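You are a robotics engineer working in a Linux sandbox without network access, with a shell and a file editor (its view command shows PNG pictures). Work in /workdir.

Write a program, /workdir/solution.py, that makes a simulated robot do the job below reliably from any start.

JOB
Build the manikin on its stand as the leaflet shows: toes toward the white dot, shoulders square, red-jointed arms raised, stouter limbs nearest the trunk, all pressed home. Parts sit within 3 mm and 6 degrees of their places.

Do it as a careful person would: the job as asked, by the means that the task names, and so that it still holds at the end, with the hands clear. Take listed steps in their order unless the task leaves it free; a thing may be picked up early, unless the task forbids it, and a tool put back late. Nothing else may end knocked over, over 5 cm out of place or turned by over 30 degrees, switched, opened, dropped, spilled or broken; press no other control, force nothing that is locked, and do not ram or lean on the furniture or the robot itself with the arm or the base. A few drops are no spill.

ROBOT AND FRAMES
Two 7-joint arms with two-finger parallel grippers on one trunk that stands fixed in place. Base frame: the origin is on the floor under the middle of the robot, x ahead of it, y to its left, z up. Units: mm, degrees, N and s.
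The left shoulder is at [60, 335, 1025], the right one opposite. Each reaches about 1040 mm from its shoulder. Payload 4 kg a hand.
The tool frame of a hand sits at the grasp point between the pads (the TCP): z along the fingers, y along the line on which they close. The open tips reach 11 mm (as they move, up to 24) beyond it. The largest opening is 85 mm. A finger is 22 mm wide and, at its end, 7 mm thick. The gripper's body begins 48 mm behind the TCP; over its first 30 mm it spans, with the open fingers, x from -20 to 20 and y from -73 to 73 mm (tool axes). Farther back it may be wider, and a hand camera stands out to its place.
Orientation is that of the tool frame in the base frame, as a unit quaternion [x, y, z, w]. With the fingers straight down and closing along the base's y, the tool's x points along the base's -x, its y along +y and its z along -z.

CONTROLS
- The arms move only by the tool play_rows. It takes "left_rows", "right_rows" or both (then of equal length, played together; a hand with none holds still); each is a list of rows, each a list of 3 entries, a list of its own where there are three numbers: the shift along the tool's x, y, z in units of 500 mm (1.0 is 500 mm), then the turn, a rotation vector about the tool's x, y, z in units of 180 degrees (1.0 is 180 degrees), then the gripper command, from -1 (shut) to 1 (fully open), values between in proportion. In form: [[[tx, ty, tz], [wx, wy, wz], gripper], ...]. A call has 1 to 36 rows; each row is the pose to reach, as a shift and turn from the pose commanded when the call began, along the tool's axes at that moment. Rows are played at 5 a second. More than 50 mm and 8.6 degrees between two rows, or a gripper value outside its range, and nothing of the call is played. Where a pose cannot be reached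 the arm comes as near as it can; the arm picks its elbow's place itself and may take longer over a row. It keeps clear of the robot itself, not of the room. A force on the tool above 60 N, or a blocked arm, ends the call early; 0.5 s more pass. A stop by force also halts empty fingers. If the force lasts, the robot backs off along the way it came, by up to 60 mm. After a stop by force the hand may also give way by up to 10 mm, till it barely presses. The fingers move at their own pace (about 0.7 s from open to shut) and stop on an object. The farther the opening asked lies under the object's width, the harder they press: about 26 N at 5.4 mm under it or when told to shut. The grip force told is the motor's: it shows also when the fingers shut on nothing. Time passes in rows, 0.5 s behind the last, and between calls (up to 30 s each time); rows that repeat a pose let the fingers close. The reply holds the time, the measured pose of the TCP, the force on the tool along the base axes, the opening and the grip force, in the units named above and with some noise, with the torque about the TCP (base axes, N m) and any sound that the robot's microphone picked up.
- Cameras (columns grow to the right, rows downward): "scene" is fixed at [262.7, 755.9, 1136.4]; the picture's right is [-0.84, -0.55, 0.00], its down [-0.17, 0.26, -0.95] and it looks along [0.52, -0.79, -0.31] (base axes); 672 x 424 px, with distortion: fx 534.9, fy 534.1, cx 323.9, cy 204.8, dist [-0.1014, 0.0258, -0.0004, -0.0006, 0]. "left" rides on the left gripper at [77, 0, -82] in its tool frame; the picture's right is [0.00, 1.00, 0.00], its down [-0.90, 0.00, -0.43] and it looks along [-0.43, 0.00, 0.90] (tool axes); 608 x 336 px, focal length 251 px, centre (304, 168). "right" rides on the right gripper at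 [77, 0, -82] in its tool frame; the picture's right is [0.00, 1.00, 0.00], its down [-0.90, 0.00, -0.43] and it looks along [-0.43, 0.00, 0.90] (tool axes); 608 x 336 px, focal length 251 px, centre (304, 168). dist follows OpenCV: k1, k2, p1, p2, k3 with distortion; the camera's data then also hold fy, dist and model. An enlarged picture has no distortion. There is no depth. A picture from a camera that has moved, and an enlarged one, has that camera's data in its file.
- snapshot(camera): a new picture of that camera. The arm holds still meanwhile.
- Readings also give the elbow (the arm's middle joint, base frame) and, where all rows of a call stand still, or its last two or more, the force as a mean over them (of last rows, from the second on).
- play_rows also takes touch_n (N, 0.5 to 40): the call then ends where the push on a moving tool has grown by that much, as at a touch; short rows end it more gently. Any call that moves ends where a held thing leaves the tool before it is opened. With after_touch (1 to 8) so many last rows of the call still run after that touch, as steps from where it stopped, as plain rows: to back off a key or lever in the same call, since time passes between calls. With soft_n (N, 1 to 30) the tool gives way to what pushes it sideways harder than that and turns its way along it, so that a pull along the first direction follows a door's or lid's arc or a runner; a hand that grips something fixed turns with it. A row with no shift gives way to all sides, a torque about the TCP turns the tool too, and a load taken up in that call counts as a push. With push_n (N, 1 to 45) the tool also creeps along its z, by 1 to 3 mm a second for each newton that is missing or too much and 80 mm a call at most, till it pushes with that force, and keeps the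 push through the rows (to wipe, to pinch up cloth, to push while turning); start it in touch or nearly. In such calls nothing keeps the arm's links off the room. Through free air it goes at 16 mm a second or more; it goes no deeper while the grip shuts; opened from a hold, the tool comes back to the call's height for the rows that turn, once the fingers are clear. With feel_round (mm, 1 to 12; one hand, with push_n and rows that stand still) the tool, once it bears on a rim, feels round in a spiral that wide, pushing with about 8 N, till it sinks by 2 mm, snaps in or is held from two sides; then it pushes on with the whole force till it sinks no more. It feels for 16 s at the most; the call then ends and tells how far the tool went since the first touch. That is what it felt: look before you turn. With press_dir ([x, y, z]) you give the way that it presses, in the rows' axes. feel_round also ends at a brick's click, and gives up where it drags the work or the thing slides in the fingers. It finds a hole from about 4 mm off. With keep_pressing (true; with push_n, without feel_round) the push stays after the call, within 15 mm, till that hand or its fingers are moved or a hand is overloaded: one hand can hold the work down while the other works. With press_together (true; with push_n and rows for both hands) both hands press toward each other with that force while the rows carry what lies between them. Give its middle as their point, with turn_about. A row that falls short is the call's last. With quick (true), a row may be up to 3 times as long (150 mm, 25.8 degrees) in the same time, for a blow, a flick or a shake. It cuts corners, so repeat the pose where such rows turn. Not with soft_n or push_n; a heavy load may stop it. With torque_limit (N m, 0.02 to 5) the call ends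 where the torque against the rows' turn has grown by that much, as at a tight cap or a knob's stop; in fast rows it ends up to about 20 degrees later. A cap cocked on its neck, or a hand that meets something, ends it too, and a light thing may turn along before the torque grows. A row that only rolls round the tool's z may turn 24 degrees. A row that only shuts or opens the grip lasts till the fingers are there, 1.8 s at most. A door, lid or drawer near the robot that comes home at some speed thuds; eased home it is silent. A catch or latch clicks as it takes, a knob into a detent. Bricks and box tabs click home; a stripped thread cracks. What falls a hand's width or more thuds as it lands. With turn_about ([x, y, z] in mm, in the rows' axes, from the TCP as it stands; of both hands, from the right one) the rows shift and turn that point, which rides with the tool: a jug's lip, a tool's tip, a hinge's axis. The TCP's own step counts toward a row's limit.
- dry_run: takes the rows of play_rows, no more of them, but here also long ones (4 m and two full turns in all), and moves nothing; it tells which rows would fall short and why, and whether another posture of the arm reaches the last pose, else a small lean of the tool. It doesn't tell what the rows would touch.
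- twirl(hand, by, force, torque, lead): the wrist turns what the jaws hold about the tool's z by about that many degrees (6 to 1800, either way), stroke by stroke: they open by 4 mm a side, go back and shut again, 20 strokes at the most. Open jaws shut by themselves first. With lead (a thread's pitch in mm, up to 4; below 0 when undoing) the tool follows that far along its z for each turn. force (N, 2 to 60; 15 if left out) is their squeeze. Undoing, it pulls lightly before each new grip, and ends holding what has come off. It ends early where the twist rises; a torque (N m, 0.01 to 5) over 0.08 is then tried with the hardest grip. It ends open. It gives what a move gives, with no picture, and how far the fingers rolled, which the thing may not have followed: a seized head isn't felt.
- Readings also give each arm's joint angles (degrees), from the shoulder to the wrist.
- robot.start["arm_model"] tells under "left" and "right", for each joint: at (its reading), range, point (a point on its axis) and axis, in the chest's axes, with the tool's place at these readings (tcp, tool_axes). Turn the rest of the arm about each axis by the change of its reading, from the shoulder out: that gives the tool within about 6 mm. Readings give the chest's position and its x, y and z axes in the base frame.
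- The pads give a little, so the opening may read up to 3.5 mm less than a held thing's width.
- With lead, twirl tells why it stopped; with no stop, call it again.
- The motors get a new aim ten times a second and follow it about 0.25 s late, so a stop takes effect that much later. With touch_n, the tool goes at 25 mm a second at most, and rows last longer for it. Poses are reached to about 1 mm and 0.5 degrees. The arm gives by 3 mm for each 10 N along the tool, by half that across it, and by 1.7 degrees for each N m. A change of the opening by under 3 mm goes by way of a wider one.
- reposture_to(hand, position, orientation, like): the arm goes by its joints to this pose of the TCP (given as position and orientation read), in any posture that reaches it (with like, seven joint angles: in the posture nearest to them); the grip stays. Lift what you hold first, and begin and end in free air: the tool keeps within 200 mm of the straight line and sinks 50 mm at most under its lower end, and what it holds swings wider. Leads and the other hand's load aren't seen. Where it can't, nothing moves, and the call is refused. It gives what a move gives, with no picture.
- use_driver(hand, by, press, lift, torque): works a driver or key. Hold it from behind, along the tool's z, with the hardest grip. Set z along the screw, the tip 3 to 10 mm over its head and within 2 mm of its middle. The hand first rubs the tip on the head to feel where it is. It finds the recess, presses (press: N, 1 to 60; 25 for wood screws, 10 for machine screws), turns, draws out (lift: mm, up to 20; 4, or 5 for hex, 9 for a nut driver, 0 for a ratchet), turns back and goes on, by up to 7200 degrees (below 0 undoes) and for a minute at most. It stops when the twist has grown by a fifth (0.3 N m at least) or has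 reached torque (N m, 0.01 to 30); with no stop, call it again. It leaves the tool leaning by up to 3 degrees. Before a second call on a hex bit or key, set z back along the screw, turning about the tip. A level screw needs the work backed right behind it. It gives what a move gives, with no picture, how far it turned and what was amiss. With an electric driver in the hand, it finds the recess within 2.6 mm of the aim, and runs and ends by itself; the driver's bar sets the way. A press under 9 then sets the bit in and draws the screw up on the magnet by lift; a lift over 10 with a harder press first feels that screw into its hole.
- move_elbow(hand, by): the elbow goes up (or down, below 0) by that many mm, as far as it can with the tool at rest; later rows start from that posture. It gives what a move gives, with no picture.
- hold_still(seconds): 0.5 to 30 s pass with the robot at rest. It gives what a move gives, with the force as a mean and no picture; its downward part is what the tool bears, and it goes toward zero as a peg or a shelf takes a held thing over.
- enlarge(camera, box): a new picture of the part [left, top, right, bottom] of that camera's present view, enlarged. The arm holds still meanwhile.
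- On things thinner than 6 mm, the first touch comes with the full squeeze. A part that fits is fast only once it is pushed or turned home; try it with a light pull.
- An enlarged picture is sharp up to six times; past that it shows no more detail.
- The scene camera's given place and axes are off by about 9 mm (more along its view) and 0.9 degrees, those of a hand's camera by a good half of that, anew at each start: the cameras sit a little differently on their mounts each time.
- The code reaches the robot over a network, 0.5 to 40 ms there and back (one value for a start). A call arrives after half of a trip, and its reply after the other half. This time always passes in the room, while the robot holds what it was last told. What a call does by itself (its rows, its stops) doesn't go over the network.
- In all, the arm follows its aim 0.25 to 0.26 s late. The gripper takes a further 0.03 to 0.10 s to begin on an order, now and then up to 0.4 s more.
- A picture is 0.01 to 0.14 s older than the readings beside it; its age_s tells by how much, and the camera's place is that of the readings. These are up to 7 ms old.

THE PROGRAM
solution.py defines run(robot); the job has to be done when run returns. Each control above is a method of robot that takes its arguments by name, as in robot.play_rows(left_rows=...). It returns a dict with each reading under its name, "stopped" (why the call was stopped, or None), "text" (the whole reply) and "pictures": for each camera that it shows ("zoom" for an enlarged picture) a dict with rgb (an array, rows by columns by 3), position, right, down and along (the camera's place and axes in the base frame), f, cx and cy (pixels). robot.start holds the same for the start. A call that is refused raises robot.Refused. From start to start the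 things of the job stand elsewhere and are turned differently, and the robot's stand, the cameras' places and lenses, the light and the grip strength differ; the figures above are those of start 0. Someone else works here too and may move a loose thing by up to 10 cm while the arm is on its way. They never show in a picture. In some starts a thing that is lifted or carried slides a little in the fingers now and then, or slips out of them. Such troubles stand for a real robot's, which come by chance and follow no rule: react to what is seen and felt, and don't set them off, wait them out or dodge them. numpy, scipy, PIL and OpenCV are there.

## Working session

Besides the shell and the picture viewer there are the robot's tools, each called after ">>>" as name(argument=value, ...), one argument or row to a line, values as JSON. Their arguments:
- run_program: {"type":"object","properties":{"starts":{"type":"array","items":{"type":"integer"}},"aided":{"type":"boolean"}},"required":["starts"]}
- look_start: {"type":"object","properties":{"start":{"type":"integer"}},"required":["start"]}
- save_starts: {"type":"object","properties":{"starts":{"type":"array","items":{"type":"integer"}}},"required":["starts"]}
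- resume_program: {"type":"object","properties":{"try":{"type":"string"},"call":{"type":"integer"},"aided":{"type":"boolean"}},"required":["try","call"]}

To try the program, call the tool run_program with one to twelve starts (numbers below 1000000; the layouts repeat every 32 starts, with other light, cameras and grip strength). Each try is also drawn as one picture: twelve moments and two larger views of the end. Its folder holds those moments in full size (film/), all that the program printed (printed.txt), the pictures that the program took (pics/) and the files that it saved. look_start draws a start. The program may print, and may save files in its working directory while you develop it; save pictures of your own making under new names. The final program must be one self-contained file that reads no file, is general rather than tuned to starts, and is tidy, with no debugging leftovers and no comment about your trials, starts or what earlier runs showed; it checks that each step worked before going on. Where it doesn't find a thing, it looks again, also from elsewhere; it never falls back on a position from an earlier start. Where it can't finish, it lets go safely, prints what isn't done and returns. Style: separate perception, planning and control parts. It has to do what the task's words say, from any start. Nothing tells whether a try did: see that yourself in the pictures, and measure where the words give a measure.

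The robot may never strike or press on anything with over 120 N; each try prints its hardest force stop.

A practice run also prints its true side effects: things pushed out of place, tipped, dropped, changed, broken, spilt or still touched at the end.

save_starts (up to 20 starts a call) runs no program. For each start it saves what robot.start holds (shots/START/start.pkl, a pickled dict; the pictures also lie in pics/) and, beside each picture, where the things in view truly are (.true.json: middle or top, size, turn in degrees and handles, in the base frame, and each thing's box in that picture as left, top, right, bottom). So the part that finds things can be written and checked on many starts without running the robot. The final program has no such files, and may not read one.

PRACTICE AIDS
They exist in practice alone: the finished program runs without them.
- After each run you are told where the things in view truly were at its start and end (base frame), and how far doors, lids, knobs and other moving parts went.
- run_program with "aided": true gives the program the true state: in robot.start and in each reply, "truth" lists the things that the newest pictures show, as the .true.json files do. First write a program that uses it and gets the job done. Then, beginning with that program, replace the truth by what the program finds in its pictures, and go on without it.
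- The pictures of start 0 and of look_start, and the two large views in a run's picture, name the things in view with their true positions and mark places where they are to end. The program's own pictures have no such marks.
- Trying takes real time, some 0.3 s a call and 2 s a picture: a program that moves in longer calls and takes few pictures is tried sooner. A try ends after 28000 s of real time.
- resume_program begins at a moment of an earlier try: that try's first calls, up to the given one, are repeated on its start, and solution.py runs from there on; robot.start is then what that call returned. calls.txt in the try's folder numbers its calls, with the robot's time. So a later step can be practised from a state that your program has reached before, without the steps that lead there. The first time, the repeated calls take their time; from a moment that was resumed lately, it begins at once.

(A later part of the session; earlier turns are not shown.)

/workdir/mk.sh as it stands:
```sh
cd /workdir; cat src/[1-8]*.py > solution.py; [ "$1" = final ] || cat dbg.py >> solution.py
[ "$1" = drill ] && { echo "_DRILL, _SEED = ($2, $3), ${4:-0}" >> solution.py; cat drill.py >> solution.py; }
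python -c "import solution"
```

```bash
cd /workdir; cat src/4_planning.py
```

```text
# ======================================================================== planning

SIDES = {"left": 1, "right": -1}
WRIST_LENGTH, LONGEST_REACH = 309.5, 724.0
OPEN_TO_PICK, OPEN_TO_RELEASE = 11.0, 3.5
APPROACH, WITHDRAWAL, HALT, STAND_OFF = 110.0, 60.0, 85.0, 27.0
OVER_TABLE = TABLE_EDGE + 80  # held parts are kept beyond this x
GRAZE = 0.8  # the fingertips may come that much nearer to the ground than to other things


def box_distance(points, boxes):
    outside = np.maximum(boxes[:, 0] - points[..., None, :], points[..., None, :] - boxes[:, 1])
    return np.linalg.norm(np.maximum(outside, 0), axis=-1) + np.minimum(outside.max(-1), 0)


def clearance(pose, boxes, bodies, ground, enough=6.0):
    """The smallest gap between boxes at that pose and the bodies or the ground, counted up to enough."""
    shares = np.array(list(itertools.product((0, 0.5, 1), repeat=3)))[:, None]
    points = apply(pose, (boxes[:, 0] + shares * (boxes[:, 1] - boxes[:, 0])).reshape(-1, 3))
    gap = min(enough, (points[:, 2] - ground.level(points, 3)).min())
    if gap < 0:
        return gap
    bodies, to_boxes = [*bodies, *ground.pegs], inverse(pose)
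    rough = box_distance(apply(to_boxes, [body.centre for body in bodies]), boxes)
    for body, distances in zip(bodies, rough):
        near = distances - body.kind.radius < gap
        if near.any():
            gap = min(gap, box_distance(apply(to_boxes @ body.pose, body.kind.skin), boxes[near]).min())
    return gap


class Reach:
    """What tool poses suit an arm.  Poses that have just failed are shunned."""

    def __init__(self, side, shoulder):
        self.side, self.shoulder, self.shunned = side, shoulder, []

    def stretch(self, tool):
        return np.linalg.norm(tool[..., :3, 3] - WRIST_LENGTH * tool[..., :3, 2] - self.shoulder, axis=-1)

    def strain(self, tool):
        """A cost that grows as the arm stretches or twists, infinite out of reach."""
        stretch = np.maximum(self.stretch(tool), self.stretch(tool @ shift(0, 0, -WITHDRAWAL)))
        outward = unit((tool[..., :3, 3] - self.shoulder) * (1, 1, 0))
        twist = abs(wrapped(bearing(tool[..., :3, 1]) + 90 - bearing(outward)))
        cost = (np.maximum(stretch - 670, 0) / 40) ** 2 + (twist / 70) ** 2 + 10 * abs(tool[..., 2, 1])
        cost += np.maximum(-self.side * tool[..., 1, 3] - 80, 0) / 100
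        for pose in self.shunned:
            cost += 3 * (np.linalg.norm(((tool - pose) * (1, 1, 1, 0.01)), axis=(-2, -1)) < 0.4)
        possible = (stretch < LONGEST_REACH) & (stretch > 380) & (tool[..., 2, 2] < 0.3)
        return np.where(possible & ((tool[..., :3, 2] * outward).sum(-1) > -0.35), cost, np.inf)

    def drawn_in(self, tool):
        """The pose, shifted toward the shoulder as far as it takes to be in reach."""
        wrist = tool[:3, 3] - WRIST_LENGTH * tool[:3, 2] - self.shoulder
        return shift(-max(self.stretch(tool) - LONGEST_REACH + 15, 0) * unit(wrist)) @ tool

    def home(self, height):
        return shift(OVER_TABLE, 270 * self.side, height) @ leaning(-10 * self.side, 42)

    def staging(self, tool, table, laden):
        """A pose high over the arm's own side, turned like this one, at which it can change its posture."""
        poses = np.array([frame(tool[:3, :3], (x, 320 * self.side, table + 240)) for x in range(OVER_TABLE if laden else 480, 760, 20)])
        return poses[np.argmin(abs(self.stretch(poses) - 560))]


@dataclass
class Grasp:
    """The tool's pose in the part's frame, the part's width there and its doubt, and how much worse it is than the best."""
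    tool: np.ndarray
    width: float
    cost: float = 0.0
    doubt: float = 3.5


def pad_placings(tool, across_jaws, cost, skew=0.0, doubt=3.5):
    """Grasps that bring different points of the pads to the tool's origin; across_jaws is what lies between them."""
    width, middle = np.ptp(across_jaws), (across_jaws.min() + across_jaws.max()) / 2
    for across, depth in [(0, 11), (0, 7), (0, 4), (5, 6), (-5, 6), (7, 4), (-7, 4), (8, 3), (-8, 3), (9, 2), (-9, 2)]:
        margin = min(11 - abs(across), depth) - width / 3 * np.sin(np.radians(skew))
        near_edge = 0.4 * max(7 - margin, 0) + 3 * max(3 - margin, 0)
        yield Grasp(tool @ shift(-across, middle, depth - fingertip(width)), width, cost + near_edge, doubt)


@cache
def grasps(kind, usual):
    """Ways to hold a part with the jaws closing square to its axis, best first: the usual ones, or all."""
    spins = {0: [0], 180: [0, 10, -10, 20, -20, 90], 360: [0, 180] if usual else [0, 180, 90, -90]}[kind.period]
    leans, rolls = ((35, 45), (0,)) if usual else ((25, 35, 45, 55, 65, 72, 80, 90, 100, 115, 135, 155), (0, 180))
    found = []
    for spin, lean, roll, (front, height) in itertools.product(spins, leans, rolls, GRIP_POINTS[kind]):
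        tool = shift(0, front, height) @ leaning(90 + spin, lean) @ turn("z", roll)
        around, skew = apply(inverse(tool), kind.skin), abs(wrapped(spin, 90))
        may_roll = skew if kind is HAND else 0
        cost = (skew / 14) ** 2 + abs(lean - 42) / 15 + 0.1 * abs(front) + may_roll
        found += pad_placings(tool, around[np.hypot(around[:, 0], around[:, 2]) < 9, 1], cost, skew)
    return sorted(found, key=lambda grasp: grasp.cost)


def rough_grasps(part):
    """Ways to pick up a fallen part from any side, or from above with tilted jaws, best first.  It may swing round as they close."""
    found, tools = [], [leaning(*angles) for angles in itertools.product(range(-120, 121, 12), range(4, 69, 8))]
    tools += [leaning(heading, lean) @ turn("z", roll) for heading, lean, roll
              in itertools.product((-50, -25, 0, 25, 50), (10, 20, 30, 42), (-90, -70, -50, -30, 30, 50, 70, 90))]
    for orientation in tools:
        tool = inverse(part.pose) @ shift(part.centre) @ orientation
        askew = 4 * np.sin(np.radians(2 * angle_between(tool[:3, 1], UP))) ** 2
        found += pad_placings(tool, apply(inverse(tool), part.kind.skin)[:, 1], askew, doubt=np.inf)
    return sorted(found, key=lambda grasp: grasp.cost)


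def best_pose(reach, grasp, poses, gap_at, limit):
    """Of the part's poses the one that costs the least strain and tightness, if that's under the limit: cost and pose."""
    tools = poses @ grasp.tool
    strains, best = reach.strain(tools), (limit, None)
    for index in np.argsort(strains):
        if strains[index] >= best[0]:
            break
        gap = gap_at(tools[index])
        if gap >= 0.5 and strains[index] + 2.5 / gap - 2.5 / 6 < best[0]:
            best = strains[index] + 2.5 / gap - 2.5 / 6, poses[index]
    return best


def plan_taking(reach, grasp, poses, bodies, ground, limit=np.inf):
    ground = replace(ground, table=ground.table - GRAZE)

    def gap_at(tool):
        gap = clearance(tool, gripper_boxes(grasp.width), bodies, ground)
        return gap if gap < 0.5 else min(gap, clearance(tool, swept(gripper_boxes(grasp.width + OPEN_TO_PICK), APPROACH), bodies, ground))

    return best_pose(reach, grasp, poses, gap_at, limit)


def plan_leaving(reach, grasp, poses, bodies, ground, limit=np.inf):
    shut, opened = gripper_boxes(grasp.width), gripper_boxes(grasp.width + OPEN_TO_RELEASE)

    def gap_at(tool):
        gap = clearance(tool, swept(opened, WITHDRAWAL), bodies, ground)
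        if gap < 0.5 or min(clearance(shift(rise * UP) @ tool, shut, bodies, ground) for rise in (0, 6)) < 0.7:
            return 0.0
        return min(gap, *[clearance(shift(rise * UP) @ tool, opened, bodies, ground) for rise in (5, 11)])

    return best_pose(reach, grasp, poses, gap_at, limit)


@dataclass
class Move:
    """One part's way: the hand, the grasp, and the part's pose as it is taken and as it is left."""
    hand: str
    part: Body
    grasp: Grasp
    taken: np.ndarray
    left: np.ndarray
    cost: float


def best_move(reaches, part, choices, here, there, others, ground, limit=30.0):
    """The best move with one of these grasps from one of the poses here to one there, if it costs under the limit."""
    best = None
    for grasp, (hand, reach) in itertools.product(choices, reaches.items()):
        least = grasp.cost + reach.strain(there @ grasp.tool).min()
        if least >= limit:
            continue
        cost, taken = plan_taking(reach, grasp, here, others, ground, limit - least)
        if taken is not None:
            more, left = plan_leaving(reach, grasp, there, others, ground, limit - grasp.cost - cost)
            if left is not None:
                limit = grasp.cost + cost + more
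                best = Move(hand, part, grasp, taken, left, limit)
    return best


def plan_move(reaches, part, goals, bodies, ground):
    """The best way for either hand to bring a part to one of the goal poses, or None."""
    others = [body for body in bodies if body is not part]
    here, there = part.pose @ alike(part.kind), np.concatenate([goal @ alike(part.kind) for goal in goals])
    usual = best_move(reaches, part, grasps(part.kind, True), here, there, others, ground)
    if usual and usual.cost < 8:
        return usual
    return best_move(reaches, part, grasps(part.kind, False), here, there, others, ground, usual.cost if usual else 30) or usual


def plan_step(reaches, parts, seats, bodies, ground):
    """The next move of a leaflet's step, chosen so that the step's other part can follow: the move and its seat's index."""
    options = []
    for part, seat in itertools.product(parts, range(len(seats))):
        move = plan_move(reaches, part, [seats[seat]], bodies, ground)
        if move is None:
            continue
        rest = [body for body in bodies if body is not part] + [Body(part.kind, move.left)]
        later = [plan_move(reaches, other, [seats[1 - seat]], rest, ground) for other in parts if other is not part and len(seats) > 1]
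        options.append((move.cost + sum(then.cost if then else 30 for then in later), move, seat))
    return min(options, key=lambda option: option[0], default=(0, None, None))[1:]


def plan_turn(reaches, part, angle, bodies, ground):
    """The best way to grip a part where it stands and turn it by that angle about its axis, or None."""
    others, poses = [body for body in bodies if body is not part], part.pose @ alike(part.kind)
    ends = [(pose[None], pose[None] @ turn("z", angle)) for pose in poses] if part.kind.period else [(poses, poses)]
    moves = [best_move(reaches, part, grasps(part.kind, False), here, there, others, ground) for here, there in ends]
    return min(filter(None, moves), key=lambda move: move.cost, default=None)


def free_spot(side, bodies, ground):
    """A spot just over roomy, level ground in easy reach on that side."""
    spots = np.array([(x, y * side, 0.0) for x in range(620, 730, 10) for y in range(100, 440, 10)])
    spots[:, 2] = ground.level(spots) + GRAZE
    room = np.min([np.linalg.norm((spots - body.centre)[:, :2], axis=1) - body.kind.radius for body in [*bodies, *ground.pegs]], 0)
    level = ground.level(spots, 35) == ground.level(spots, -35)
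    return spots[np.argmax(np.minimum(room, 60) - 100 * ~level - 0.08 * np.linalg.norm(spots[:, :2] - (660, 220 * side), axis=1))]


def ways_to_set_down(kind):
    """Orientations in which a part can be let go, each with the one that it then rests in.  A foot drops on its sole."""
    tilts = [turn("x", 40), turn("x", -40), turn("y", 28), turn("y", -28)] if kind is FOOT else []
    ways = [(rest, rest) for rest in kind.rests] + [(tilt, np.eye(4)) for tilt in tilts]
    return [(turn("z", heading) @ held, turn("z", heading) @ rest) for held, rest in ways for heading in (-90, 0, 180, 90)]


def plan_relay(reaches, part, seats, bodies, ground):
    """A move that sets a part down anew: so that it can go on to one of the seats, or at least nearer.  None if there is none."""
    others, options = [body for body in bodies if body is not part], []
    for side, (held, rest) in itertools.product(SIDES.values(), ways_to_set_down(part.kind)):
        spot = free_spot(side, others, ground)
        move = plan_move(reaches, part, [part.kind.set_down(held, spot)], bodies, ground)
        if move:
            onward = plan_move(reaches, Body(part.kind, part.kind.set_down(rest, spot)), seats, others, ground)
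            options.append((move.cost + (onward.cost if onward else 40 + 10 * rest[0, 2]), move))
    return min(options, key=lambda option: option[0], default=(0, None))[1]


def plan_rescue(reaches, part, bodies, ground):
    """A move that brings a part that is hard to get at into the open, lying as it does.  None if there is none."""
    others = [body for body in bodies if body is not part]
    spots = [free_spot(side, others, ground) for side in SIDES.values()]
    there = [part.kind.set_down(turn("z", heading) @ frame(part.pose[:3, :3]), spot) for spot in spots for heading in range(0, 360, 20)]
    return best_move(reaches, part, rough_grasps(part), part.pose[None], np.array(there), others, ground)


def between(start, end, step=35.0, twist=7.5):
    """Poses along the straight way from start to end, without start."""
    change = step_of(inverse(start) @ end)
    count = int(np.ceil(max(np.linalg.norm(change[:3]) / step, np.linalg.norm(change[3:]) / twist, 1)))
    return list(start @ pose_of(np.arange(1, count + 1)[:, None] / count * change))


def at_height(pose, height):
    return shift(max(height - pose[2, 3], 0) * UP) @ pose


def room_about(tool, opening, held, bodies, ground):
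    """The clearance of a hand and of the body that it holds (in the tool frame), counted up to 14."""
    gap = clearance(tool, gripper_boxes(opening), bodies, ground, 14)
    if held is not None:
        bounds = np.array([[held.kind.points.min(0), held.kind.points.max(0)]])
        gap = min(gap, clearance(tool @ held.pose, bounds, bodies, ground, 14))
    return gap


def halt_before(reach, start, above, opening, held, bodies, ground):
    """Where a hand that comes from start waits, well clear of the figure, before it goes on to the pose above the pin."""
    from_side = (start - above)[1, 3] * reach.side > 30
    away = unit(np.array([-0.2, reach.side, 0])) if from_side else np.array([-1.0, 0, 0])
    poses = [reach.drawn_in(shift(HALT * away + rise * UP) @ above) for rise in (10, 35, 70, 120)]
    return next((pose for pose in poses if room_about(pose, opening, held, bodies, ground) > 12), poses[-1])


def stand_off(above, opening, held, bodies, ground):
    """A pose from which the hand's camera sees the held part and its pin, with a clear way on to the pose above the pin."""
    def room(pose):
        return min(room_about(tool, opening, held, bodies, ground) for tool in between(above, pose, 6))

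    back = -STAND_OFF * unit(above[:3, 2] * (1, 1, 0))
    poses = [shift(apply(turn("z", swing), back) + rise * UP) @ above for rise in (0, 25, 70) for swing in (0, 45, -45, 85, -85)]
    enough = min(room(above), 2) - 0.3
    return next((pose for pose in poses if room(pose) >= enough), above)


def route(reach, start, end, opening, bodies, ground, held=None, low=False):
    """Waypoints from start to end that keep the hand, and the body it holds, clear.

    A low route rises only at its end, so that a part that slips does not bounce far."""
    def gap_at(tool):
        return room_about(tool, opening, held, bodies, ground)

    def shortfall(way):
        poses = [pose for a, b in zip([start] + way, way) for pose in between(a, b, 10, 5)]
        return max(min(14, *[gap - 1 + 0.2 * np.linalg.norm(pose[:3, 3] - last[:3, 3]) for last, gap in ends]) - gap_at(pose)
                   for pose in poses)

    ends = [(start, gap_at(start)), (end, gap_at(end))]
    top = max(start[2, 3], end[2, 3])
    heights = [height for height in start[2, 3] + np.array([0, 15, 30, 45, 60]) if low and height < end[2, 3] - 25]
    ways = [[at_height(start, height), shift((height - end[2, 3]) * UP) @ end, end] for height in heights] + [[end]]
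    for rise in (0, 25, 55, 100):
        over = [at_height(start, top + rise), at_height(end, top + rise)]
        ways += [[over[0], end], [over[1], end], over + [end]]
    for rise in (0, 60, 130):
        ways.append([at_height(start, top + rise), reach.home(max(top + rise, ground.table + 150)), at_height(end, top + rise), end])
    tried = []
    for way in ways:
        tried.append(shortfall(way))
        if tried[-1] <= 0:
            return way
    return ways[int(np.argmin(tried))]


def looking_at(point, heading, lean, distance, above=0.0, aside=0.0, roll=0.0):
    """The tool pose from which the camera sees the point that far above and aside of its picture's middle."""
    tool = leaning(heading, lean) @ turn("z", roll)
    ray = unit(np.array([np.tan(np.radians(aside)), -np.tan(np.radians(above)), 1]))
    return shift(point - apply(tool @ CAMERA_MOUNT, ray * distance)) @ tool


def hands_apart(one, other):
    """The gap between two hands at these tool poses, each taken from its fingers to behind its wrist."""
    spine = np.array([[0, 0, z] for z in range(0, -400, -30)] + [[70, 0, -85]])
    return np.linalg.norm(apply(one, spine)[:, None] - apply(other, spine), axis=2).min() - 120


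def studying_poses(reach, spot, other_hand, bodies, ground):
    """Clear poses from which a hand sees a spot on the table from different sides."""
    def suits(pose):
        return (310 < reach.stretch(pose) < LONGEST_REACH - 10 and hands_apart(pose, other_hand) > 30
                and clearance(pose, gripper_boxes(20), bodies, ground, 20) >= 20)

    heading = np.clip(bearing(spot - reach.shoulder), -30, 30)
    for leans, above, aside in (((50, 40, 30, 20), 0, 35), ((56, 46, 36, 26), 20, 15), ((25, 35, 45), 3, 0),
                                ((56, 46, 36, 26), 20, -15), ((50, 40, 30, 20), 0, -35)):
        poses = (looking_at(spot, heading, lean, 290, above, aside) for lean in leans)
        yield from itertools.islice(filter(suits, poses), 1)


def watching_pose(reach, point, table, busy=()):
    """A pose from which a hand sees the point from its own side, clear of the other hand's busy poses."""
    poses = []
    for distance, direction in ((250, 70), (260, 85), (290, 95), (340, 95), (420, 85)):
        tool = leaning(-reach.side * (direction - 45), 50)
        eye = point - apply(turn("z", -reach.side * direction), [distance, 0, 0])
        eye[2] = max(point[2] + 0.66 * distance, table + 215)
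        poses.append(reach.drawn_in(shift(eye - apply(tool, CAMERA_MOUNT[:3, 3])) @ tool))
        if all(hands_apart(poses[-1], pose) > 50 for pose in busy):
            break
    return poses[-1]


class Joints:
    """An arm's joints, to name the posture that it should take."""

    def __init__(self, model, chest, side):
        self.side, self.at, self.limits = side, np.array(model["at"]), np.transpose(model["range"])
        self.points, self.axes = apply(chest, model["point"]), unit(np.array(model["axis"]) @ chest[:3, :3].T)
        self.tool = chest @ frame(np.transpose(model["tool_axes"]), model["tcp"])

    def forward(self, angles):
        """The tool's pose and the joints' places."""
        pose, places = np.eye(4), []
        for point, axis, change in zip(self.points, self.axes, angles - self.at):
            places.append(apply(pose, point))
            pose = pose @ shift(point) @ pose_of(np.r_[0, 0, 0, axis * change]) @ shift(-point)
        return pose @ self.tool, places

    def postures(self, goal, swivel=40):
        """Sets of joint angles for a tool pose, best first, with the elbow swung outward from straight up."""
        def misses(angles):
            tool, (_, shoulder, _, elbow, _, wrist, _) = self.forward(angles)
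            outward = unit(np.cross(UP, wrist - shoulder))
            upward = np.cross(unit(wrist - shoulder), outward)
            swung = np.degrees(np.arctan2((elbow - shoulder) @ outward * self.side, (elbow - shoulder) @ upward))
            return np.r_[step_of(inverse(goal) @ tool) * (1, 1, 1, 3, 3, 3), 0.1 * (swung - swivel)]

        wrists = [(90, 40, -70), (20, 40, 90), (90, 40, 140), (-60, -40, 70), (-60, -40, -70), (90, -40, 0)]
        tries = [least_squares(misses, [-20, 55, -55, 95, *wrist], bounds=self.limits, max_nfev=40) for wrist in wrists]
        found = []
        for result in sorted(tries, key=lambda result: round(result.cost, 1)):
            if not found or result.cost < 20 and all(abs(result.x - angles).max() > 60 for angles in found):
                found.append(result.x)
        return found
```

```bash
cd /workdir; cat src/5_control.py
```

```text
# ========================================================================= control

class Setback(Exception):
    """A step did not work; looking again and trying anew may help."""


class Missing(Setback):
    """A part was not found, although the whole table has been searched."""


class Arm:
    """One arm with its gripper and camera."""

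    def __init__(self, robot, name):
        self.robot, self.name, self.reading = robot, name, robot.start
        chest = frame(np.transpose(robot.start["chest axes"]), robot.start["chest position"])
        self.joints = Joints(robot.start["arm_model"][name], chest, SIDES[name])
        self.reach = Reach(SIDES[name], self.joints.points[1])
        self.mount, self.bias = Mount(), np.zeros(3)
        self.opening, self.held, self.snaps = 85.0, None, 0

    # ----- readings

    def call(self, control, **arguments):
        try:
            return getattr(self.robot, control)(**arguments)
        except self.robot.Refused as refusal:
            raise Setback(f"the {self.name} arm refused: {refusal}")

    def note(self, reading):
        """Takes in the reply to a move, and gives why that was stopped, if it was."""
        self.reading = reading
        heard = "".join(re.findall("^heard.*", reading["text"], re.MULTILINE))
        self.snaps += heard.count("snap") - heard.count("pop")
        if self.held and (self.width < 3 or "left the tool" in (reading["stopped"] or "")):
            lost, self.held = self.held, None
            raise Setback(f"the {lost.kind.name} slipped out of the fingers")
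        return reading["stopped"]

    def read(self, what):
        return np.array(self.reading[f"{self.name}_{what}"], float)

    @property
    def pose(self):
        """The tool's pose in the frame in which the cameras measure."""
        return frame(Rotation.from_quat(self.read("orientation")).as_matrix(), self.read("position") + self.bias)

    @property
    def width(self):
        return float(self.read("gripper_width"))

    @property
    def force(self):
        return self.read("mean force" if f"{self.name}_mean force" in self.reading else "contact_force")

    @property
    def load(self):
        """The held part where it is now."""
        return Body(self.held.kind, self.pose @ self.held.pose)

    # ----- moves

    def rows(self, poses):
        steps = [step_of(inverse(self.pose) @ pose) for pose in poses]
        command = float(np.clip(self.opening / 42.5 - 1, -1, 1))
        return {f"{self.name}_rows": [[(step[:3] / 500).tolist(), (step[3:] / 180).tolist(), command] for step in steps]}

    def play(self, poses, **options):
        return self.note(self.call("play_rows", **self.rows(poses), **options))

    def can_follow(self, way):
        verdict = self.call("dry_run", **self.rows(way))["text"]
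        return all(float(mm) < 3 and float(degrees) < 2 for mm, degrees in re.findall(r"short by ([\d.]+) mm and ([\d.]+)", verdict))

    def follow(self, way, step=35.0, **options):
        """Moves along the waypoints; gives why it was stopped, if it was."""
        poses = [pose for a, b in zip([self.pose] + way, way) for pose in between(a, b, step, 7)]
        while poses:
            batch, poses = poses[:18], poses[18:]
            stopped = self.play(batch + batch[-1:] * (1 if poses else 2), **options)
            if stopped:
                return stopped
        return None

    def go(self, *way, step=35.0, **options):
        """Moves along the waypoints through free air, and makes sure that it has arrived."""
        for way in (list(way), [way[-1]], [way[-1]]):
            stopped = self.follow(way, step, **options)
            if stopped:
                raise Setback(f"the {self.name} arm was {stopped}")
            miss = step_of(inverse(self.pose) @ way[-1])
            if np.linalg.norm(miss[:3]) < 3 and np.linalg.norm(miss[3:]) < 2:
                return
        raise Setback(f"the {self.name} arm does not reach its pose")

    def nudge(self, offset):
        """A short shift in the base frame, from the pose last commanded."""
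        poses = between(self.pose, shift(offset) @ self.pose, 1.5)
        self.play(poses + poses[-1:] * 2)

    def settle(self, pose, within):
        """Nudges the tool, whose joints move by small jumps, till it is that near the pose: ahead, along the jaws and up."""
        axes = np.array([np.cross(pose[:3, 1], UP), pose[:3, 1], UP])
        for _ in range(5):
            miss = pose[:3, 3] - self.pose[:3, 3]
            if np.linalg.norm(axes @ miss / within) < 1:
                return
            self.nudge(0.6 * miss)

    def reposture(self, pose, like):
        """Goes to a pose by the joints, into the posture nearest to those angles; gives whether there was a way."""
        try:
            reading = self.robot.reposture_to(hand=self.name, position=(pose[:3, 3] - self.bias).tolist(), like=like.tolist(),
                                              orientation=Rotation.from_matrix(pose[:3, :3]).as_quat().tolist())
        except self.robot.Refused:
            return False
        return not self.note(reading)

    def set_fingers(self, opening):
        self.opening = float(np.clip(opening, 0, 85))
        self.play([self.pose] * 3)

    def grip(self, kind, grasp):
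        self.snaps = 0
        self.set_fingers(0)
        if self.width < 3 or abs(self.width - grasp.width + 1) > grasp.doubt:
            self.set_fingers(grasp.width + OPEN_TO_PICK)
            raise Setback(f"the fingers missed the {kind.name}")
        self.held = Body(kind, inverse(grasp.tool))

    def let_go(self, by=OPEN_TO_RELEASE):
        self.held = None
        self.set_fingers(self.width + by)

    def withdraw(self):
        self.go(*[self.pose @ shift(0, 0, -distance) for distance in (3, 8, 16, 30, WITHDRAWAL)])

    def ease(self, rest, down):
        """Gives way to what pushes the tool sideways, while going down by so much; gives the force then."""
        self.nudge(0.17 * (self.force - rest) * (1, 1, 0) - down * UP)
        return self.force - rest

    def unload(self, rest):
        """Backs off until the tool barely presses."""
        for _ in range(8):
            force = self.force - rest
            if force[2] < 2.5 and np.linalg.norm(force[:2]) < 1.5:
                return
            self.ease(rest, -np.clip(0.7 * (force[2] - 1.5), 0, 5))

    # ----- pictures

    def take_in(self, picture):
        view = View(picture, self.mount)
        self.bias = apply(view.pose, self.mount.tcp) - self.read("position")
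        return view

    def picture(self):
        return self.call("snapshot", camera=self.name)["pictures"][self.name]

    def snapshot(self):
        return self.take_in(self.picture())

    def zoom(self, points, margin=12.0):
        """An enlarged picture of those of the points that are in view, with a margin in mm; None if there are none."""
        whole = self.robot.start["pictures"][self.name]
        size = np.array(whole["rgb"].shape[1::-1])
        axes = (self.pose @ CAMERA_MOUNT @ pose_of(self.mount.step))[:3, :3]
        seen = (np.atleast_2d(points) - self.pose[:3, 3]) @ axes + self.mount.tcp
        seen = seen[seen[:, 2] > 30]
        pixels = np.array([whole["cx"], whole["cy"]]) + whole["f"] * seen[:, :2] / seen[:, 2:]
        pixels = pixels[((pixels > 0) & (pixels < size)).all(1)]
        if not len(pixels):
            return None
        share = np.clip(((np.ptp(pixels, axis=0) + 2 * margin * whole["f"] / seen[:, 2].mean()) / size).max(), 1 / 6, 1)
        corner = np.clip((pixels.min(0) + pixels.max(0) - share * size) / 2, 0, size * (1 - share))
        box = np.r_[corner, corner + share * size].round().astype(int).tolist()
        return self.take_in(self.call("enlarge", camera=self.name, box=box)["pictures"]["zoom"])


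class Insertion:
    """Puts the held part on its pin by feel.  seat is the tool's pose with the part home.

    A part is home when it snaps; the hip block, or a part that may have snapped before, when it stands a firm push.
    A part that is put on loosely is left short of its snap."""

    def __init__(self, arm, seat, again=False, loosely=False):
        self.arm, self.seat, self.rest, self.home = arm, seat, arm.force, False
        self.pin_length = 15 if arm.held.kind is HIP else 8
        self.silent, self.loosely = again or arm.held.kind is HIP, loosely

    @property
    def offset(self):
        return self.arm.pose[:3, 3] - self.seat[:3, 3]

    @property
    def on_pin(self):
        return self.home or self.offset[2] < self.pin_length - 2

    def press(self):
        """Presses down, giving way sideways, till the part is home or goes no farther; gives whether it is on the pin."""
        arm, goal = self.arm, 3.3 if self.loosely else -0.5
        for _ in range(14):
            if self.offset[2] > max(goal + 1, 3) and (arm.force - self.rest)[2] < 1:
                arm.follow([shift((goal - self.offset[2]) * UP) @ arm.pose], step=1.5, touch_n=4)
            if self.loosely and self.offset[2] <= goal + 1:
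                break
            down = self.offset[2] < 1.5 and arm.snaps > 0
            push = arm.ease(self.rest, 0.0 if down else np.clip(0.4 * (arm.force - self.rest)[2], 1.5, 3))[2]
            self.home = arm.snaps > 0 or self.silent and self.offset[2] < 1.5 and push > 6
            if self.home and self.offset[2] < 1.5 or push > (10 if self.on_pin else 5):
                break
            if self.offset[2] < -5:
                raise Setback(f"the {arm.held.kind.name} meets no pin")
        on_pin = self.on_pin
        arm.unload(self.rest)
        return on_pin

    def find_pin(self):
        """Lowers the part; while it lands on its rim, hops to where the pin most likely is.  Gives whether it went on."""
        aims = np.mgrid[-3:3.1:0.25, -3:3.1:0.25].reshape(2, -1).T
        chance = (1 + (aims ** 2).sum(1) / 2) ** -3

        def catches(offsets):
            return 1 / (1 + (np.linalg.norm(offsets, axis=-1) / 1.1) ** 4)

        height = self.pin_length + 1.7
        for _ in range(4):
            above = shift(aims[np.argmax(catches(aims[:, None] - aims) @ chance)], height) @ self.seat
            self.arm.go(at_height(self.arm.pose, above[2, 3]), above, step=3)
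            self.arm.settle(above, (0.5, 0.5, 1.2))
            if self.press():
                return True
            chance *= 1 - 0.9 * catches(aims - self.offset[:2])
            height = max(height, self.offset[2] + 2)
        return False
```

```bash
cd /workdir; sed -n 1,270p src/6_job.py
```

```text
# ============================================================================= job

# For the left hand: heading, lean, distance, the stand's angles above and aside in the picture, and roll.
CALIBRATION_VIEWS = [(-26, 40, 290, 0, 0, 0), (-20, 62, 260, 0, 0, 0), (-50, 45, 220, -5, 0, 0), (-26, 45, 230, 0, 0, 45),
                     (-26, 45, 230, 0, 0, -45), (10, 36, 200, -5, 0, 0), (-25, 50, 300, 13, 34, 0)]
# For the left hand, where it looks over the table from: x, y, height above the table, heading and lean.
LOOKOUTS = [(540, 300, 160, -10, 52), (490, 220, 170, 15, 45), (600, 420, 160, -40, 45), (600, 220, 160, 15, 45),
            (760, 300, 200, -40, 35)]
PATIENCE, RESEATS = 14, 5


class Workplace:
    """The arms, and what they have seen of the things on the table."""

    def __init__(self, robot):
        self.arms = {name: Arm(robot, name) for name in SIDES}
        self.figure, self.ground, self.loose = None, None, []

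    @property
    def bodies(self):
        return self.figure.bodies + self.loose

    @property
    def hands(self):
        arms = self.arms.values()
        return [fingers(arm.pose, arm.width) for arm in arms] + [arm.load for arm in arms if arm.held]

    @property
    def reaches(self):
        return {name: arm.reach for name, arm in self.arms.items()}

    def other(self, arm):
        return next(other for other in self.arms.values() if other is not arm)

    def look(self, points, margin=12.0):
        return [view for view in (arm.zoom(points, margin) for arm in self.arms.values()) if view]

    def travel(self, arm, pose, *onward):
        """Takes a clear way to the pose, in a posture in which the arm can go on through the onward poses."""
        def way_to(goal, low=False):
            return route(arm.reach, arm.pose, goal, arm.width if arm.held else arm.opening, self.bodies, self.ground, arm.held, low)

        def goes_by(way):
            possible = arm.can_follow(way + list(onward))
            if possible:
                arm.go(*way)
            return possible

        if arm.held and goes_by(way_to(pose, low=True)) or goes_by(way_to(pose)):
            return
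        retreat = way_to(arm.reach.staging(arm.pose, self.ground.table, arm.held))
        arm.follow(retreat if arm.can_follow(retreat) else way_to(at_height(arm.pose, self.ground.table + 200)))
        for like in arm.joints.postures([pose, *onward][-1]):
            arm.reposture(arm.reach.staging(pose, self.ground.table, arm.held), like)
            if goes_by(way_to(pose)):
                return
        raise Setback(f"the {arm.name} arm finds no posture for its way")

    def watch(self, arm, point, busy=()):
        arm.opening = 0 if arm.held else 20
        self.travel(arm, watching_pose(arm.reach, point, self.ground.table, busy))

    def lookout(self, arm, index, table):
        x, y, height, heading, lean = LOOKOUTS[index]
        if arm.held and x < OVER_TABLE:
            x, lean = OVER_TABLE, 38
        return shift(x, y * arm.reach.side, table + height) @ leaning(heading * arm.reach.side, lean)

    def tour(self):
        """Takes both hands from lookout to lookout, and yields the number of each."""
        for index in range(len(LOOKOUTS)):
            for arm in self.arms.values():
                arm.opening = 0 if arm.held else 20
                self.travel(arm, self.lookout(arm, index, self.ground.table))
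            yield index

    def sight_stand(self, arm, table):
        """Looks at the stand from all round; gives the views in which it was found, each with the stand as seen,
        and where the camera has seen its own TCP meanwhile."""
        side, sightings, pictures = arm.reach.side, [], [arm.picture()]
        spots = (spot_stand(looking.snapshot(), table) for looking in (arm, self.other(arm)))
        middle = next((spot for spot in spots if spot is not None), None)
        for heading, lean, distance, above, aside, roll in CALIBRATION_VIEWS if middle is not None else ():
            pose = looking_at(middle, heading * side, lean, distance, above, aside * side, roll)
            if arm.can_follow([pose]):
                arm.go(pose)
                pictures += [arm.picture()] if roll else []
                view = arm.zoom(middle + STAND_RADIUS * np.array([[1, 0, 0], [-1, 0, 0], [0, 1, 0], [0, -1, 0]]), 22)
                guesses = [guess for guess in (middle, spot_stand(view, table)) if guess is not None]
                found = max((find_stand(view, guess, self.hands) for guess in guesses), key=lambda found: found.support)
                if found.good:
                    sightings.append((view, found.body))
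                    middle = apply(found.body.pose, (0, -6, 0))
        arm.go(self.lookout(arm, 0, table))
        return sightings, find_tcp(pictures)

    def set_up(self):
        """Measures the cameras' mounts and the table's height on the stand."""
        for arm in self.arms.values():
            pose = self.lookout(arm, 0, USUAL_TABLE_HEIGHT)
            if not any(arm.reposture(pose, like) for like in arm.joints.postures(pose)):
                arm.go(pose)
        sightings, tcps = zip(*[self.sight_stand(arm, USUAL_TABLE_HEIGHT) for arm in self.arms.values()])
        if min(map(len, sightings)) < 5 or any(tcp is None for tcp in tcps):
            raise Setback("the stand and the fingers were not seen from all round")
        mounts = [arm.mount for arm in self.arms.values()]
        stand, misfit = calibrate(sightings[0] + sightings[1], mounts)
        if misfit > 1.8:
            for arm in self.arms.values():
                arm.mount = Mount()
            raise Setback("the views of the stand disagree")
        mounts[0].tcp, mounts[1].tcp = tcps
        self.figure, self.ground = Figure(stand), Ground(stand.pose[2, 3] - STAND_HEIGHT, stand)

    def find_figure(self):
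        """Finds the stand, with what is built on it, where it was or anywhere else; gives whether it did."""
        whole = joined(self.figure.bodies)
        guesses = [whole.pose]
        for arm in self.arms.values():
            middle = spot_stand(arm.snapshot(), self.ground.table)
            view = None if middle is None else arm.zoom(middle, 80)
            if view:
                pose = levelled(find_stand(view, middle, self.hands).body.pose)
                pose[2, 3] = whole.pose[2, 3]
                if all(abs(step_of(inverse(guess) @ pose)).max() > 3 for guess in guesses):
                    guesses.append(pose)
        bodies = [Body(whole.kind, pose) for pose in guesses]
        found = max((fit(body, self.look(body.points), [2, 2, 0, 0, 0, 2], self.hands) for body in bodies), key=lambda found: found.support)
        if found.good:
            self.figure.move(levelled(found.body.pose) @ inverse(whole.pose))
        return found.good

    def wanted(self):
        """How many parts of each kind the figure lacks that are neither seen nor held."""
        wanted = Counter({kind: len(places) for kind, places in self.figure.open_steps()})
        return wanted - Counter(body.kind for body in self.loose + [arm.held for arm in self.arms.values() if arm.held])

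    def recognise(self, view, former):
        """Adds those of the parts that stood on pegs before which the view shows there still."""
        for body in [body for body in former if view.shows(view.project(body.points)).all()]:
            found = fit(body, [view], [0.7, 0.7, 0.1, 0, 0, 2 * (body.kind.period > 0)], self.bodies + self.hands)
            if found.support > 0.8:
                former.remove(body)
                self.loose.append(found.body)

    def scan(self, arm, former):
        """Adds the parts that the arm sees standing on their pegs; gives the spots where it sees other wood."""
        ground, hands, unexplained = self.ground, self.hands, []
        spots = [patch.spot for patch in patches(arm.snapshot(), ground, self.bodies + hands)
                 if TABLE_EDGE - 5 < patch.spot[0] < 1010 and -90 < patch.spot[1] * arm.reach.side < 590]
        while spots:
            first = min(spots, key=lambda spot: abs(spot[1]))
            group = [spot for spot in spots if abs(spot[0] - first[0]) < 50 and abs(spot[1] - first[1]) < 130]
            spots = [spot for spot in spots if not any(spot is member for member in group)]
            view = arm.zoom(group, 42)
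            if view is None:
                continue
            self.recognise(view, former)
            for patch in patches(view, ground, self.bodies + hands):
                if min(np.linalg.norm(patch.spot - spot) for spot in group) < 20:
                    body = find_standing(view, patch, list(self.wanted()), ground, self.bodies + hands) if patch.whole else None
                    if body and (not ground.pegs or ground.on_peg(body)):
                        self.loose.append(body)
                    else:
                        unexplained.append(patch.spot)
        return unexplained

    def study(self, arm, spot):
        """Looks at a spot from all round, and adds the parts that lie there."""
        views = []
        for pose in studying_poses(arm.reach, spot, self.other(arm).pose, self.bodies, self.ground):
            way = route(arm.reach, arm.pose, pose, arm.opening, self.bodies, self.ground, arm.held)
            if arm.can_follow(way):
                arm.go(*way)
                views.append(arm.zoom(spot, 50))
        while len(views) > 1 and self.wanted() and (body := find_fallen(views, spot, list(self.wanted()), self.ground, self.bodies)):
            self.loose.append(body)

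    def survey(self):
        """Looks over the table anew, from as many places as it takes to find all the parts that the figure lacks.

        Spots at the table's wooden edge and toward the leaflet, which shows drawn parts, are studied last."""
        ground, spots, studied = self.ground, [], []
        former = [body for body in self.loose if ground.on_peg(body)]
        for index in self.tour():
            if index == 0:
                mats = [mat for arm in self.arms.values() for mat in find_mats(arm.snapshot(), ground.table)
                        if mat.centre[1] * arm.reach.side > 0]
                ground.lay_mats(mats if len(mats) >= len(ground.mats) else ground.mats)
                self.loose = []
            spots += [spot for arm in self.arms.values() for spot in self.scan(arm, former)]
            for spot in sorted(spots, key=lambda spot: abs(spot[0] - 730)):
                due = TABLE_EDGE + 8 < spot[0] < 925 or index == len(LOOKOUTS) - 1
                if due and self.wanted() and all(np.linalg.norm(spot - other) > 20 for other in studied):
                    studied.append(spot)
                    self.study(self.arms["left" if spot[1] > 0 else "right"], spot)
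            if not self.wanted():
                break
        if not ground.pegs:
            ground.pegs = [Body(PEG, body.pose) for body in self.loose if body.upright]


class Builder:
    """Builds the figure part by part."""

    def __init__(self, robot):
        self.work = Workplace(robot)
        self.unpressed, self.reseated = set(), Counter()
        self.begun = self.retried = False

    # ----- measuring

    def see_part(self, arm, part):
        """Measures anew the pose of a part that is to be gripped."""
        work, kind = self.work, part.kind
        view = arm.zoom(part.points)
        spread = [2, 2, 0.1, 0, 0, max(kind.turn_per_mm, 3 * (kind.period > 0 or not part.upright))]
        others = [body for body in work.bodies if body is not part] + work.hands
        found = fit(part, [view] if view else [], spread, others)
        if not found.good:
            raise Setback(f"the {kind.name} is not where it was")
        part.pose = found.body.pose

    def see_bearers(self, view, place):
        """Measures where the figure stands, by what is to bear the part; gives whether the view shows enough of that."""
        figure = self.work.figure
        bearers = figure.bearers(place)
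        whole, others = joined(bearers), [body for body in figure.bodies if body not in bearers] + self.work.hands
        found = fit(whole, [view] if view else [], [0.8, 0.8, 0.1, 0, 0, 0], others, wide=figure.stand not in bearers)
        if found.good:
            figure.move(shift((found.body.centre - whole.centre) * (1, 1, 0)))
        elif found.length > 30:
            raise Setback("the figure is not where it was")
        return found.good

    def see_held(self, arm, views):
        """Measures how the part lies in the fingers; it may have slid or swung far, and a hand may have rolled."""
        load, jaws, found = arm.load, arm.pose[:3, 1], None
        ahead = unit(np.cross(jaws, load.pose[:3, 2]))
        about = frame(np.column_stack([ahead, jaws, np.cross(ahead, jaws)]), apply(load.pose, (0, *GRIP_POINTS[load.kind][0])))
        others = self.work.figure.bodies + self.work.hands[:2]
        spin = min(load.kind.turn_per_mm, 4)
        near, wide = [1, 0.5, 1, 3, 1, spin], [2.5, 0.7, 2.5, 4, 5, 2 * spin]
        tries = [(load.pose, spread) for spread in (near, wide, [5, 1, 5, 4, 10, 3 * spin])]
        tries += [(about @ turn("y", swing) @ inverse(about) @ load.pose, wide) for swing in (20, -20, 40, -40)]
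        tries += [(load.pose @ turn("z", roll), wide) for roll in (-35, 35, -70, 70) if load.kind is HAND]
        for pose, spread in tries:
            looser = fit(Body(load.kind, pose), views, spread, others, about)
            if found is None or looser.merit > found.merit + 0.06:
                found = looser
            if found.support > 0.87:
                break
        if not found.good:
            raise Setback(f"the {load.kind.name} is not seen in the fingers")
        arm.held = Body(load.kind, inverse(arm.pose) @ found.body.pose)

    def aim(self, arm, place):
        """Measures the pin and the held part against each other, with the arm's own camera and the other one's."""
        figure, watcher = self.work.figure, self.work.other(arm)
        seat, bearers = figure.seat(place)[:3, 3], figure.bearers(place)
        points = np.vstack([arm.load.points, seat - 25 * UP, seat + 10 * UP])
        own, aside = arm.zoom(points), watcher.zoom(points)
        seen = self.see_bearers(own, place)
        others = [body for body in figure.bodies if body not in bearers] + self.work.hands
        seen_aside = aside is not None and register(aside, joined(bearers), others)
        if not (seen or seen_aside):
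            raise Setback("the figure is not to be seen")
        self.see_held(arm, [own, aside] if seen_aside else [own])

    def examine(self, place, kind, views):
```

```bash
cd /workdir; sed -n 271,520p src/6_job.py
```

```text
        """Notes what the views show at a place: whether a part is there, how it is turned, and whether it stands proud."""
        figure = self.work.figure
        seat, known = figure.seat(place), figure.parts.get(place)
        part, doubt = known or Body(kind, shift(2 * UP) @ seat), 1 if known else 2
        others = [body for body in figure.bodies if body is not part] + self.work.hands
        found = fit(part, views, [0.8, 0.8, 1.3 * doubt, 0.3, 0.3, 2 * doubt ** 2 * kind.turn_per_mm], others)
        gap = found.body.pose[2, 3] - seat[2, 3]
        if found.good:
            if gap > 2.5 or not known:
                self.unpressed.add(place)
            figure.put(place, kind, figure.twist(found.body), max(gap, 0) * (place in self.unpressed))
        elif known and found.length > 30 and found.support < 0.4:
            del figure.parts[place]

    def inspect(self):
        """Looks the figure over from the bottom up, also at the next free pins, on which a slipped part may have dropped."""
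        work, figure, watched = self.work, self.work.figure, -np.inf
        for kind, height, across in LEAFLET:
            places = [(x, height) for x in across]
            for place in places:
                if not figure.bearers(place):
                    figure.parts.pop(place, None)
            next_up = [free for _, frees in figure.open_steps()[:1] for free in frees]
            places = [place for place in places if figure.bearers(place) and (place in figure.parts or place in next_up)]
            if places and height > watched + 30:
                watched = height + 60
                for arm in work.arms.values():
                    work.watch(arm, apply(figure.stand.pose, watched * UP))
            views = work.look(np.vstack([apply(figure.seat(place), kind.points) for place in places])) if places else []
            for place in places:
                self.examine(place, kind, views)

    # ----- handling

    def prepare(self, arm, tools, goal):
        """Sends the other arm to watch the goal from where it is in the way of none of the tool's poses."""
        arm.reach.shunned += tools
        busy = [tool @ shift(0, 0, -distance) for tool in tools for distance in (0, APPROACH)]
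        self.work.watch(self.work.other(arm), goal[:3, 3] + 15 * UP, busy)

    def take(self, arm, move):
        """Closes in on a part, measuring it on the way, and grips it."""
        part, grasp = move.part, move.grasp
        part.pose, arm.opening = move.taken, grasp.width + OPEN_TO_PICK
        for distance in (APPROACH, 45):
            self.work.travel(arm, arm.reach.drawn_in(part.pose @ grasp.tool @ shift(0, 0, -distance)), part.pose @ grasp.tool)
            self.see_part(arm, part)
        tool = part.pose @ grasp.tool
        arm.go(*[tool @ shift(0, 0, -distance) for distance in (35, 20, 5, 0)], touch_n=6)
        arm.settle(tool, (1, 0.4, 1))
        arm.grip(part.kind, grasp)

    def pick(self, arm, move):
        self.take(arm, move)
        self.work.loose.remove(move.part)
        self.begun, self.retried = True, False
        arm.go(shift(25 * UP) @ arm.pose, step=10)

    def mount(self, arm, place, goal):
        """Brings the held part to its place, where its pose is to be about goal, and presses it home.

        A hand's turn can't be told well between the fingers, so it is only put on loosely for now."""
        work, figure, kind = self.work, self.work.figure, arm.held.kind
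        spin = frame((inverse(figure.seat(place)) @ goal)[:3, :3])
        lift = shift((21 if kind is HIP else 14) * UP)

        def at_seat():
            return figure.seat(place) @ spin @ inverse(arm.held.pose)

        def turn_needed():
            return np.linalg.norm(step_of(inverse(arm.pose) @ at_seat())[3:])

        work.travel(arm, halt_before(arm.reach, arm.pose, lift @ at_seat(), arm.width, arm.held, work.bodies, work.ground), at_seat())
        self.see_bearers(work.other(arm).zoom([goal[:3, 3] - 25 * UP, goal[:3, 3] + 10 * UP], 25), place)
        for _ in range(3):
            work.travel(arm, stand_off(lift @ at_seat(), arm.width, arm.held, work.bodies, work.ground))
            self.aim(arm, place)
            if kind is HAND and turn_needed() > 20:
                spin = frame((inverse(figure.seat(place)) @ levelled(arm.load.pose))[:3, :3])
            if turn_needed() > 30 or clearance(at_seat(), gripper_boxes(arm.width), figure.bodies, work.ground) < -0.5:
                raise Setback(f"the {kind.name} has slid too far in the fingers")
            arm.go(lift @ at_seat(), step=15)
            insertion = Insertion(arm, at_seat(), loosely=kind is HAND)
            if insertion.find_pin():
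                return self.leave(arm, place, insertion.home)
            arm.go(lift @ at_seat(), step=5)
        raise Setback(f"the {kind.name} does not find its pin")

    def leave(self, arm, place, home):
        """Lets go of a part on its pin, and looks at how it sits."""
        figure, kind = self.work.figure, arm.held.kind
        figure.put(place, kind, figure.twist(arm.load))
        self.unpressed.add(place)
        arm.let_go(OPEN_TO_PICK if kind is HAND else OPEN_TO_RELEASE)
        arm.withdraw()
        if home or arm.snaps > 0:
            self.unpressed.remove(place)
        self.examine(place, kind, self.work.look(figure.parts[place].points))
        if place not in figure.parts:
            raise Setback(f"the {kind.name} is not seen at its place")

    def reseat(self, place):
        """Grips a part that sits loose on its pin, and turns it square, raised off its catch, or presses it home."""
        work, figure = self.work, self.work.figure
        seat, part = figure.seat(place), figure.parts[place]
        self.reseated[place] += 1
        move = plan_turn(work.reaches, part, -figure.twist(part), work.bodies, work.ground)
        if move is None:
            return
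        arm, grasp = work.arms[move.hand], move.grasp
        self.prepare(arm, [move.taken @ grasp.tool, move.left @ grasp.tool], seat)
        self.take(arm, move)
        twist = figure.twist(part) if part.kind is not HIP else 0
        squared = frame((part.pose @ turn("z", -twist))[:3, :3], (*part.pose[:2, 3], seat[2, 3]))
        try:
            if abs(twist) > 2:
                turns = [turn("z", angle) for angle in np.linspace(0, -twist, int(abs(twist) / 3) + 2)]
                arm.go(*[shift(2.5 * UP) @ part.pose @ turned @ grasp.tool for turned in turns])
            only_turn = abs(twist) > 5 and self.reseated[place] < RESEATS - 1
            insertion = Insertion(arm, squared @ grasp.tool, again=self.reseated[place] > 1, loosely=only_turn)
            insertion.press()
        except Setback:
            arm.let_go()
            raise
        self.leave(arm, place, insertion.home)
        if abs(twist) > 2 and not arm.snaps:
            raise Setback(f"the stand may have turned with the {part.kind.name}")

    def set_down(self, arm, pose):
        """Lowers the held part till it touches, at about that pose, and lets go."""
        tool = pose @ inverse(arm.held.pose)
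        self.work.travel(arm, shift(30 * UP) @ tool, tool)
        rest = arm.force
        arm.follow([shift(-10 * UP) @ tool], step=2.5, touch_n=1.5)
        arm.unload(rest)
        arm.let_go(OPEN_TO_RELEASE + 4)
        arm.withdraw()

    def put_away(self, arm):
        """Sets the held part down on free ground: upright if that can be done."""
        work, kind = self.work, arm.held.kind
        grasp, spot = Grasp(inverse(arm.held.pose), arm.width), free_spot(arm.reach.side, work.bodies, work.ground)
        poses = (plan_leaving(arm.reach, grasp, kind.set_down(held, spot) @ alike(kind), work.bodies, work.ground)[1]
                 for held, _ in ways_to_set_down(kind))
        hanging = kind.set_down(leaning(0, 30) @ frame(arm.held.pose[:3, :3]), spot)
        self.set_down(arm, next((pose for pose in poses if pose is not None), hanging))

    def carry_on(self, arm):
        """Mounts the part that the arm still holds after a setback, or else puts it away."""
        work, kind = self.work, arm.held.kind
        grasp = Grasp(inverse(arm.held.pose), arm.width)
        options = [(*plan_leaving(arm.reach, grasp, work.figure.seat(place) @ alike(kind), work.bodies, work.ground), place)
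                   for due, places in work.figure.open_steps()[:1] if due is kind for place in places]
        _, goal, place = min(options, key=lambda option: option[0], default=(0, None, None))
        if goal is None or self.retried:
            self.put_away(arm)
            raise Setback(f"the {kind.name} was put down to be taken anew")
        self.retried = True
        self.prepare(arm, [goal @ grasp.tool], goal)
        self.mount(arm, place, goal)

    def add_part(self, kind, places):
        work = self.work
        parts = [body for body in work.loose if body.kind is kind]
        if not parts:
            raise Missing(f"no {kind.name} is to be seen")
        seats = [work.figure.seat(place) for place in places]
        move, index = plan_step(work.reaches, parts, seats, work.bodies, work.ground)
        move = move or plan_relay(work.reaches, parts[0], seats, work.bodies, work.ground)
        move = move or plan_rescue(work.reaches, parts[0], work.bodies, work.ground)
        if move is None:
            raise Setback(f"no {kind.name} can be taken")
        arm = work.arms[move.hand]
        self.prepare(arm, [move.taken @ move.grasp.tool, move.left @ move.grasp.tool], seats[index or 0])
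        self.pick(arm, move)
        if index is None:
            self.set_down(arm, move.left)
            raise Setback(f"the {kind.name} was laid out for a better grasp")
        self.mount(arm, places[index], move.left)

    # ----- the order of the work

    def next_task(self):
        """What is to be done next, as a method and its arguments; None if nothing is."""
        tasks = [(self.carry_on, arm) for arm in self.work.arms.values() if arm.held]
        tasks += [(self.reseat, place) for place in self.work.figure.parts if place in self.unpressed and self.reseated[place] < RESEATS]
        tasks += [(self.add_part, *step) for step in self.work.figure.open_steps()]
        return tasks[0] if tasks else None

    def take_stock(self):
        """Takes the hands out of the work and looks at everything anew."""
        work = self.work
        if work.figure is None:
            work.set_up()
        for arm in work.arms.values():
            if arm.pose[0, 3] > TABLE_EDGE:
                arm.follow([shift(20 * UP) @ arm.pose if arm.held else arm.pose @ shift(0, 0, -40)], step=8)
        if not any(work.find_figure() for _ in work.tour()):
            raise Setback("the stand is not to be seen")
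        if self.begun:
            self.inspect()
        if work.figure.open_steps():
            work.survey()

    def build(self):
        """Adds part after part.  After a setback, and at the end, it looks at everything anew."""
        setbacks = 0
        for _ in range(3 * PATIENCE):
            try:
                self.take_stock()
                if not self.next_task():
                    return
                while task := self.next_task():
                    self.perform(*task)
                    setbacks = 0
            except Setback as setback:
                print(f"Looking again: {setback}.")
                setbacks += 5 if isinstance(setback, Missing) else 1
                if setbacks > PATIENCE:
                    return

    def perform(self, method, *arguments):
        method(*arguments)
        for arm in self.work.arms.values():
            arm.reach.shunned = []

    def finish(self):
        """Lets go of what is held, takes the hands clear, and tells what isn't done."""
        work = self.work
        if work.figure is None:
            print("Not done: the stand was not found.")
            return
        faults = [f"one {kind.name} is not mounted" for kind, places in work.figure.open_steps() for _ in places]
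        faults += [f"one {part.kind.name} is not square and home" for place, part in work.figure.parts.items()
                   if place in self.unpressed or abs(work.figure.twist(part)) > 6]
        for arm in work.arms.values():
            try:
                if arm.held:
                    self.put_away(arm)
                work.travel(arm, work.lookout(arm, 0, work.ground.table + 60))
            except Setback as setback:
                faults.append(str(setback))
        print("Not done: " + "; ".join(faults) + "." if faults else "The manikin is built.")


def run(robot):
    builder = Builder(robot)
    builder.build()
    builder.finish()
```

```bash
cd /workdir; sh mk.sh final; md5sum solution.py; cp -r src src_v41; python -m pyflakes solution.py 2>&1 | head; grep -n "open(\|truth\|pickle\|imwrite" solution.py
```

```text
9c2a970a02cef9c3d56f0e4bf788b25c  solution.py
python3.13: No module named pyflakes
```

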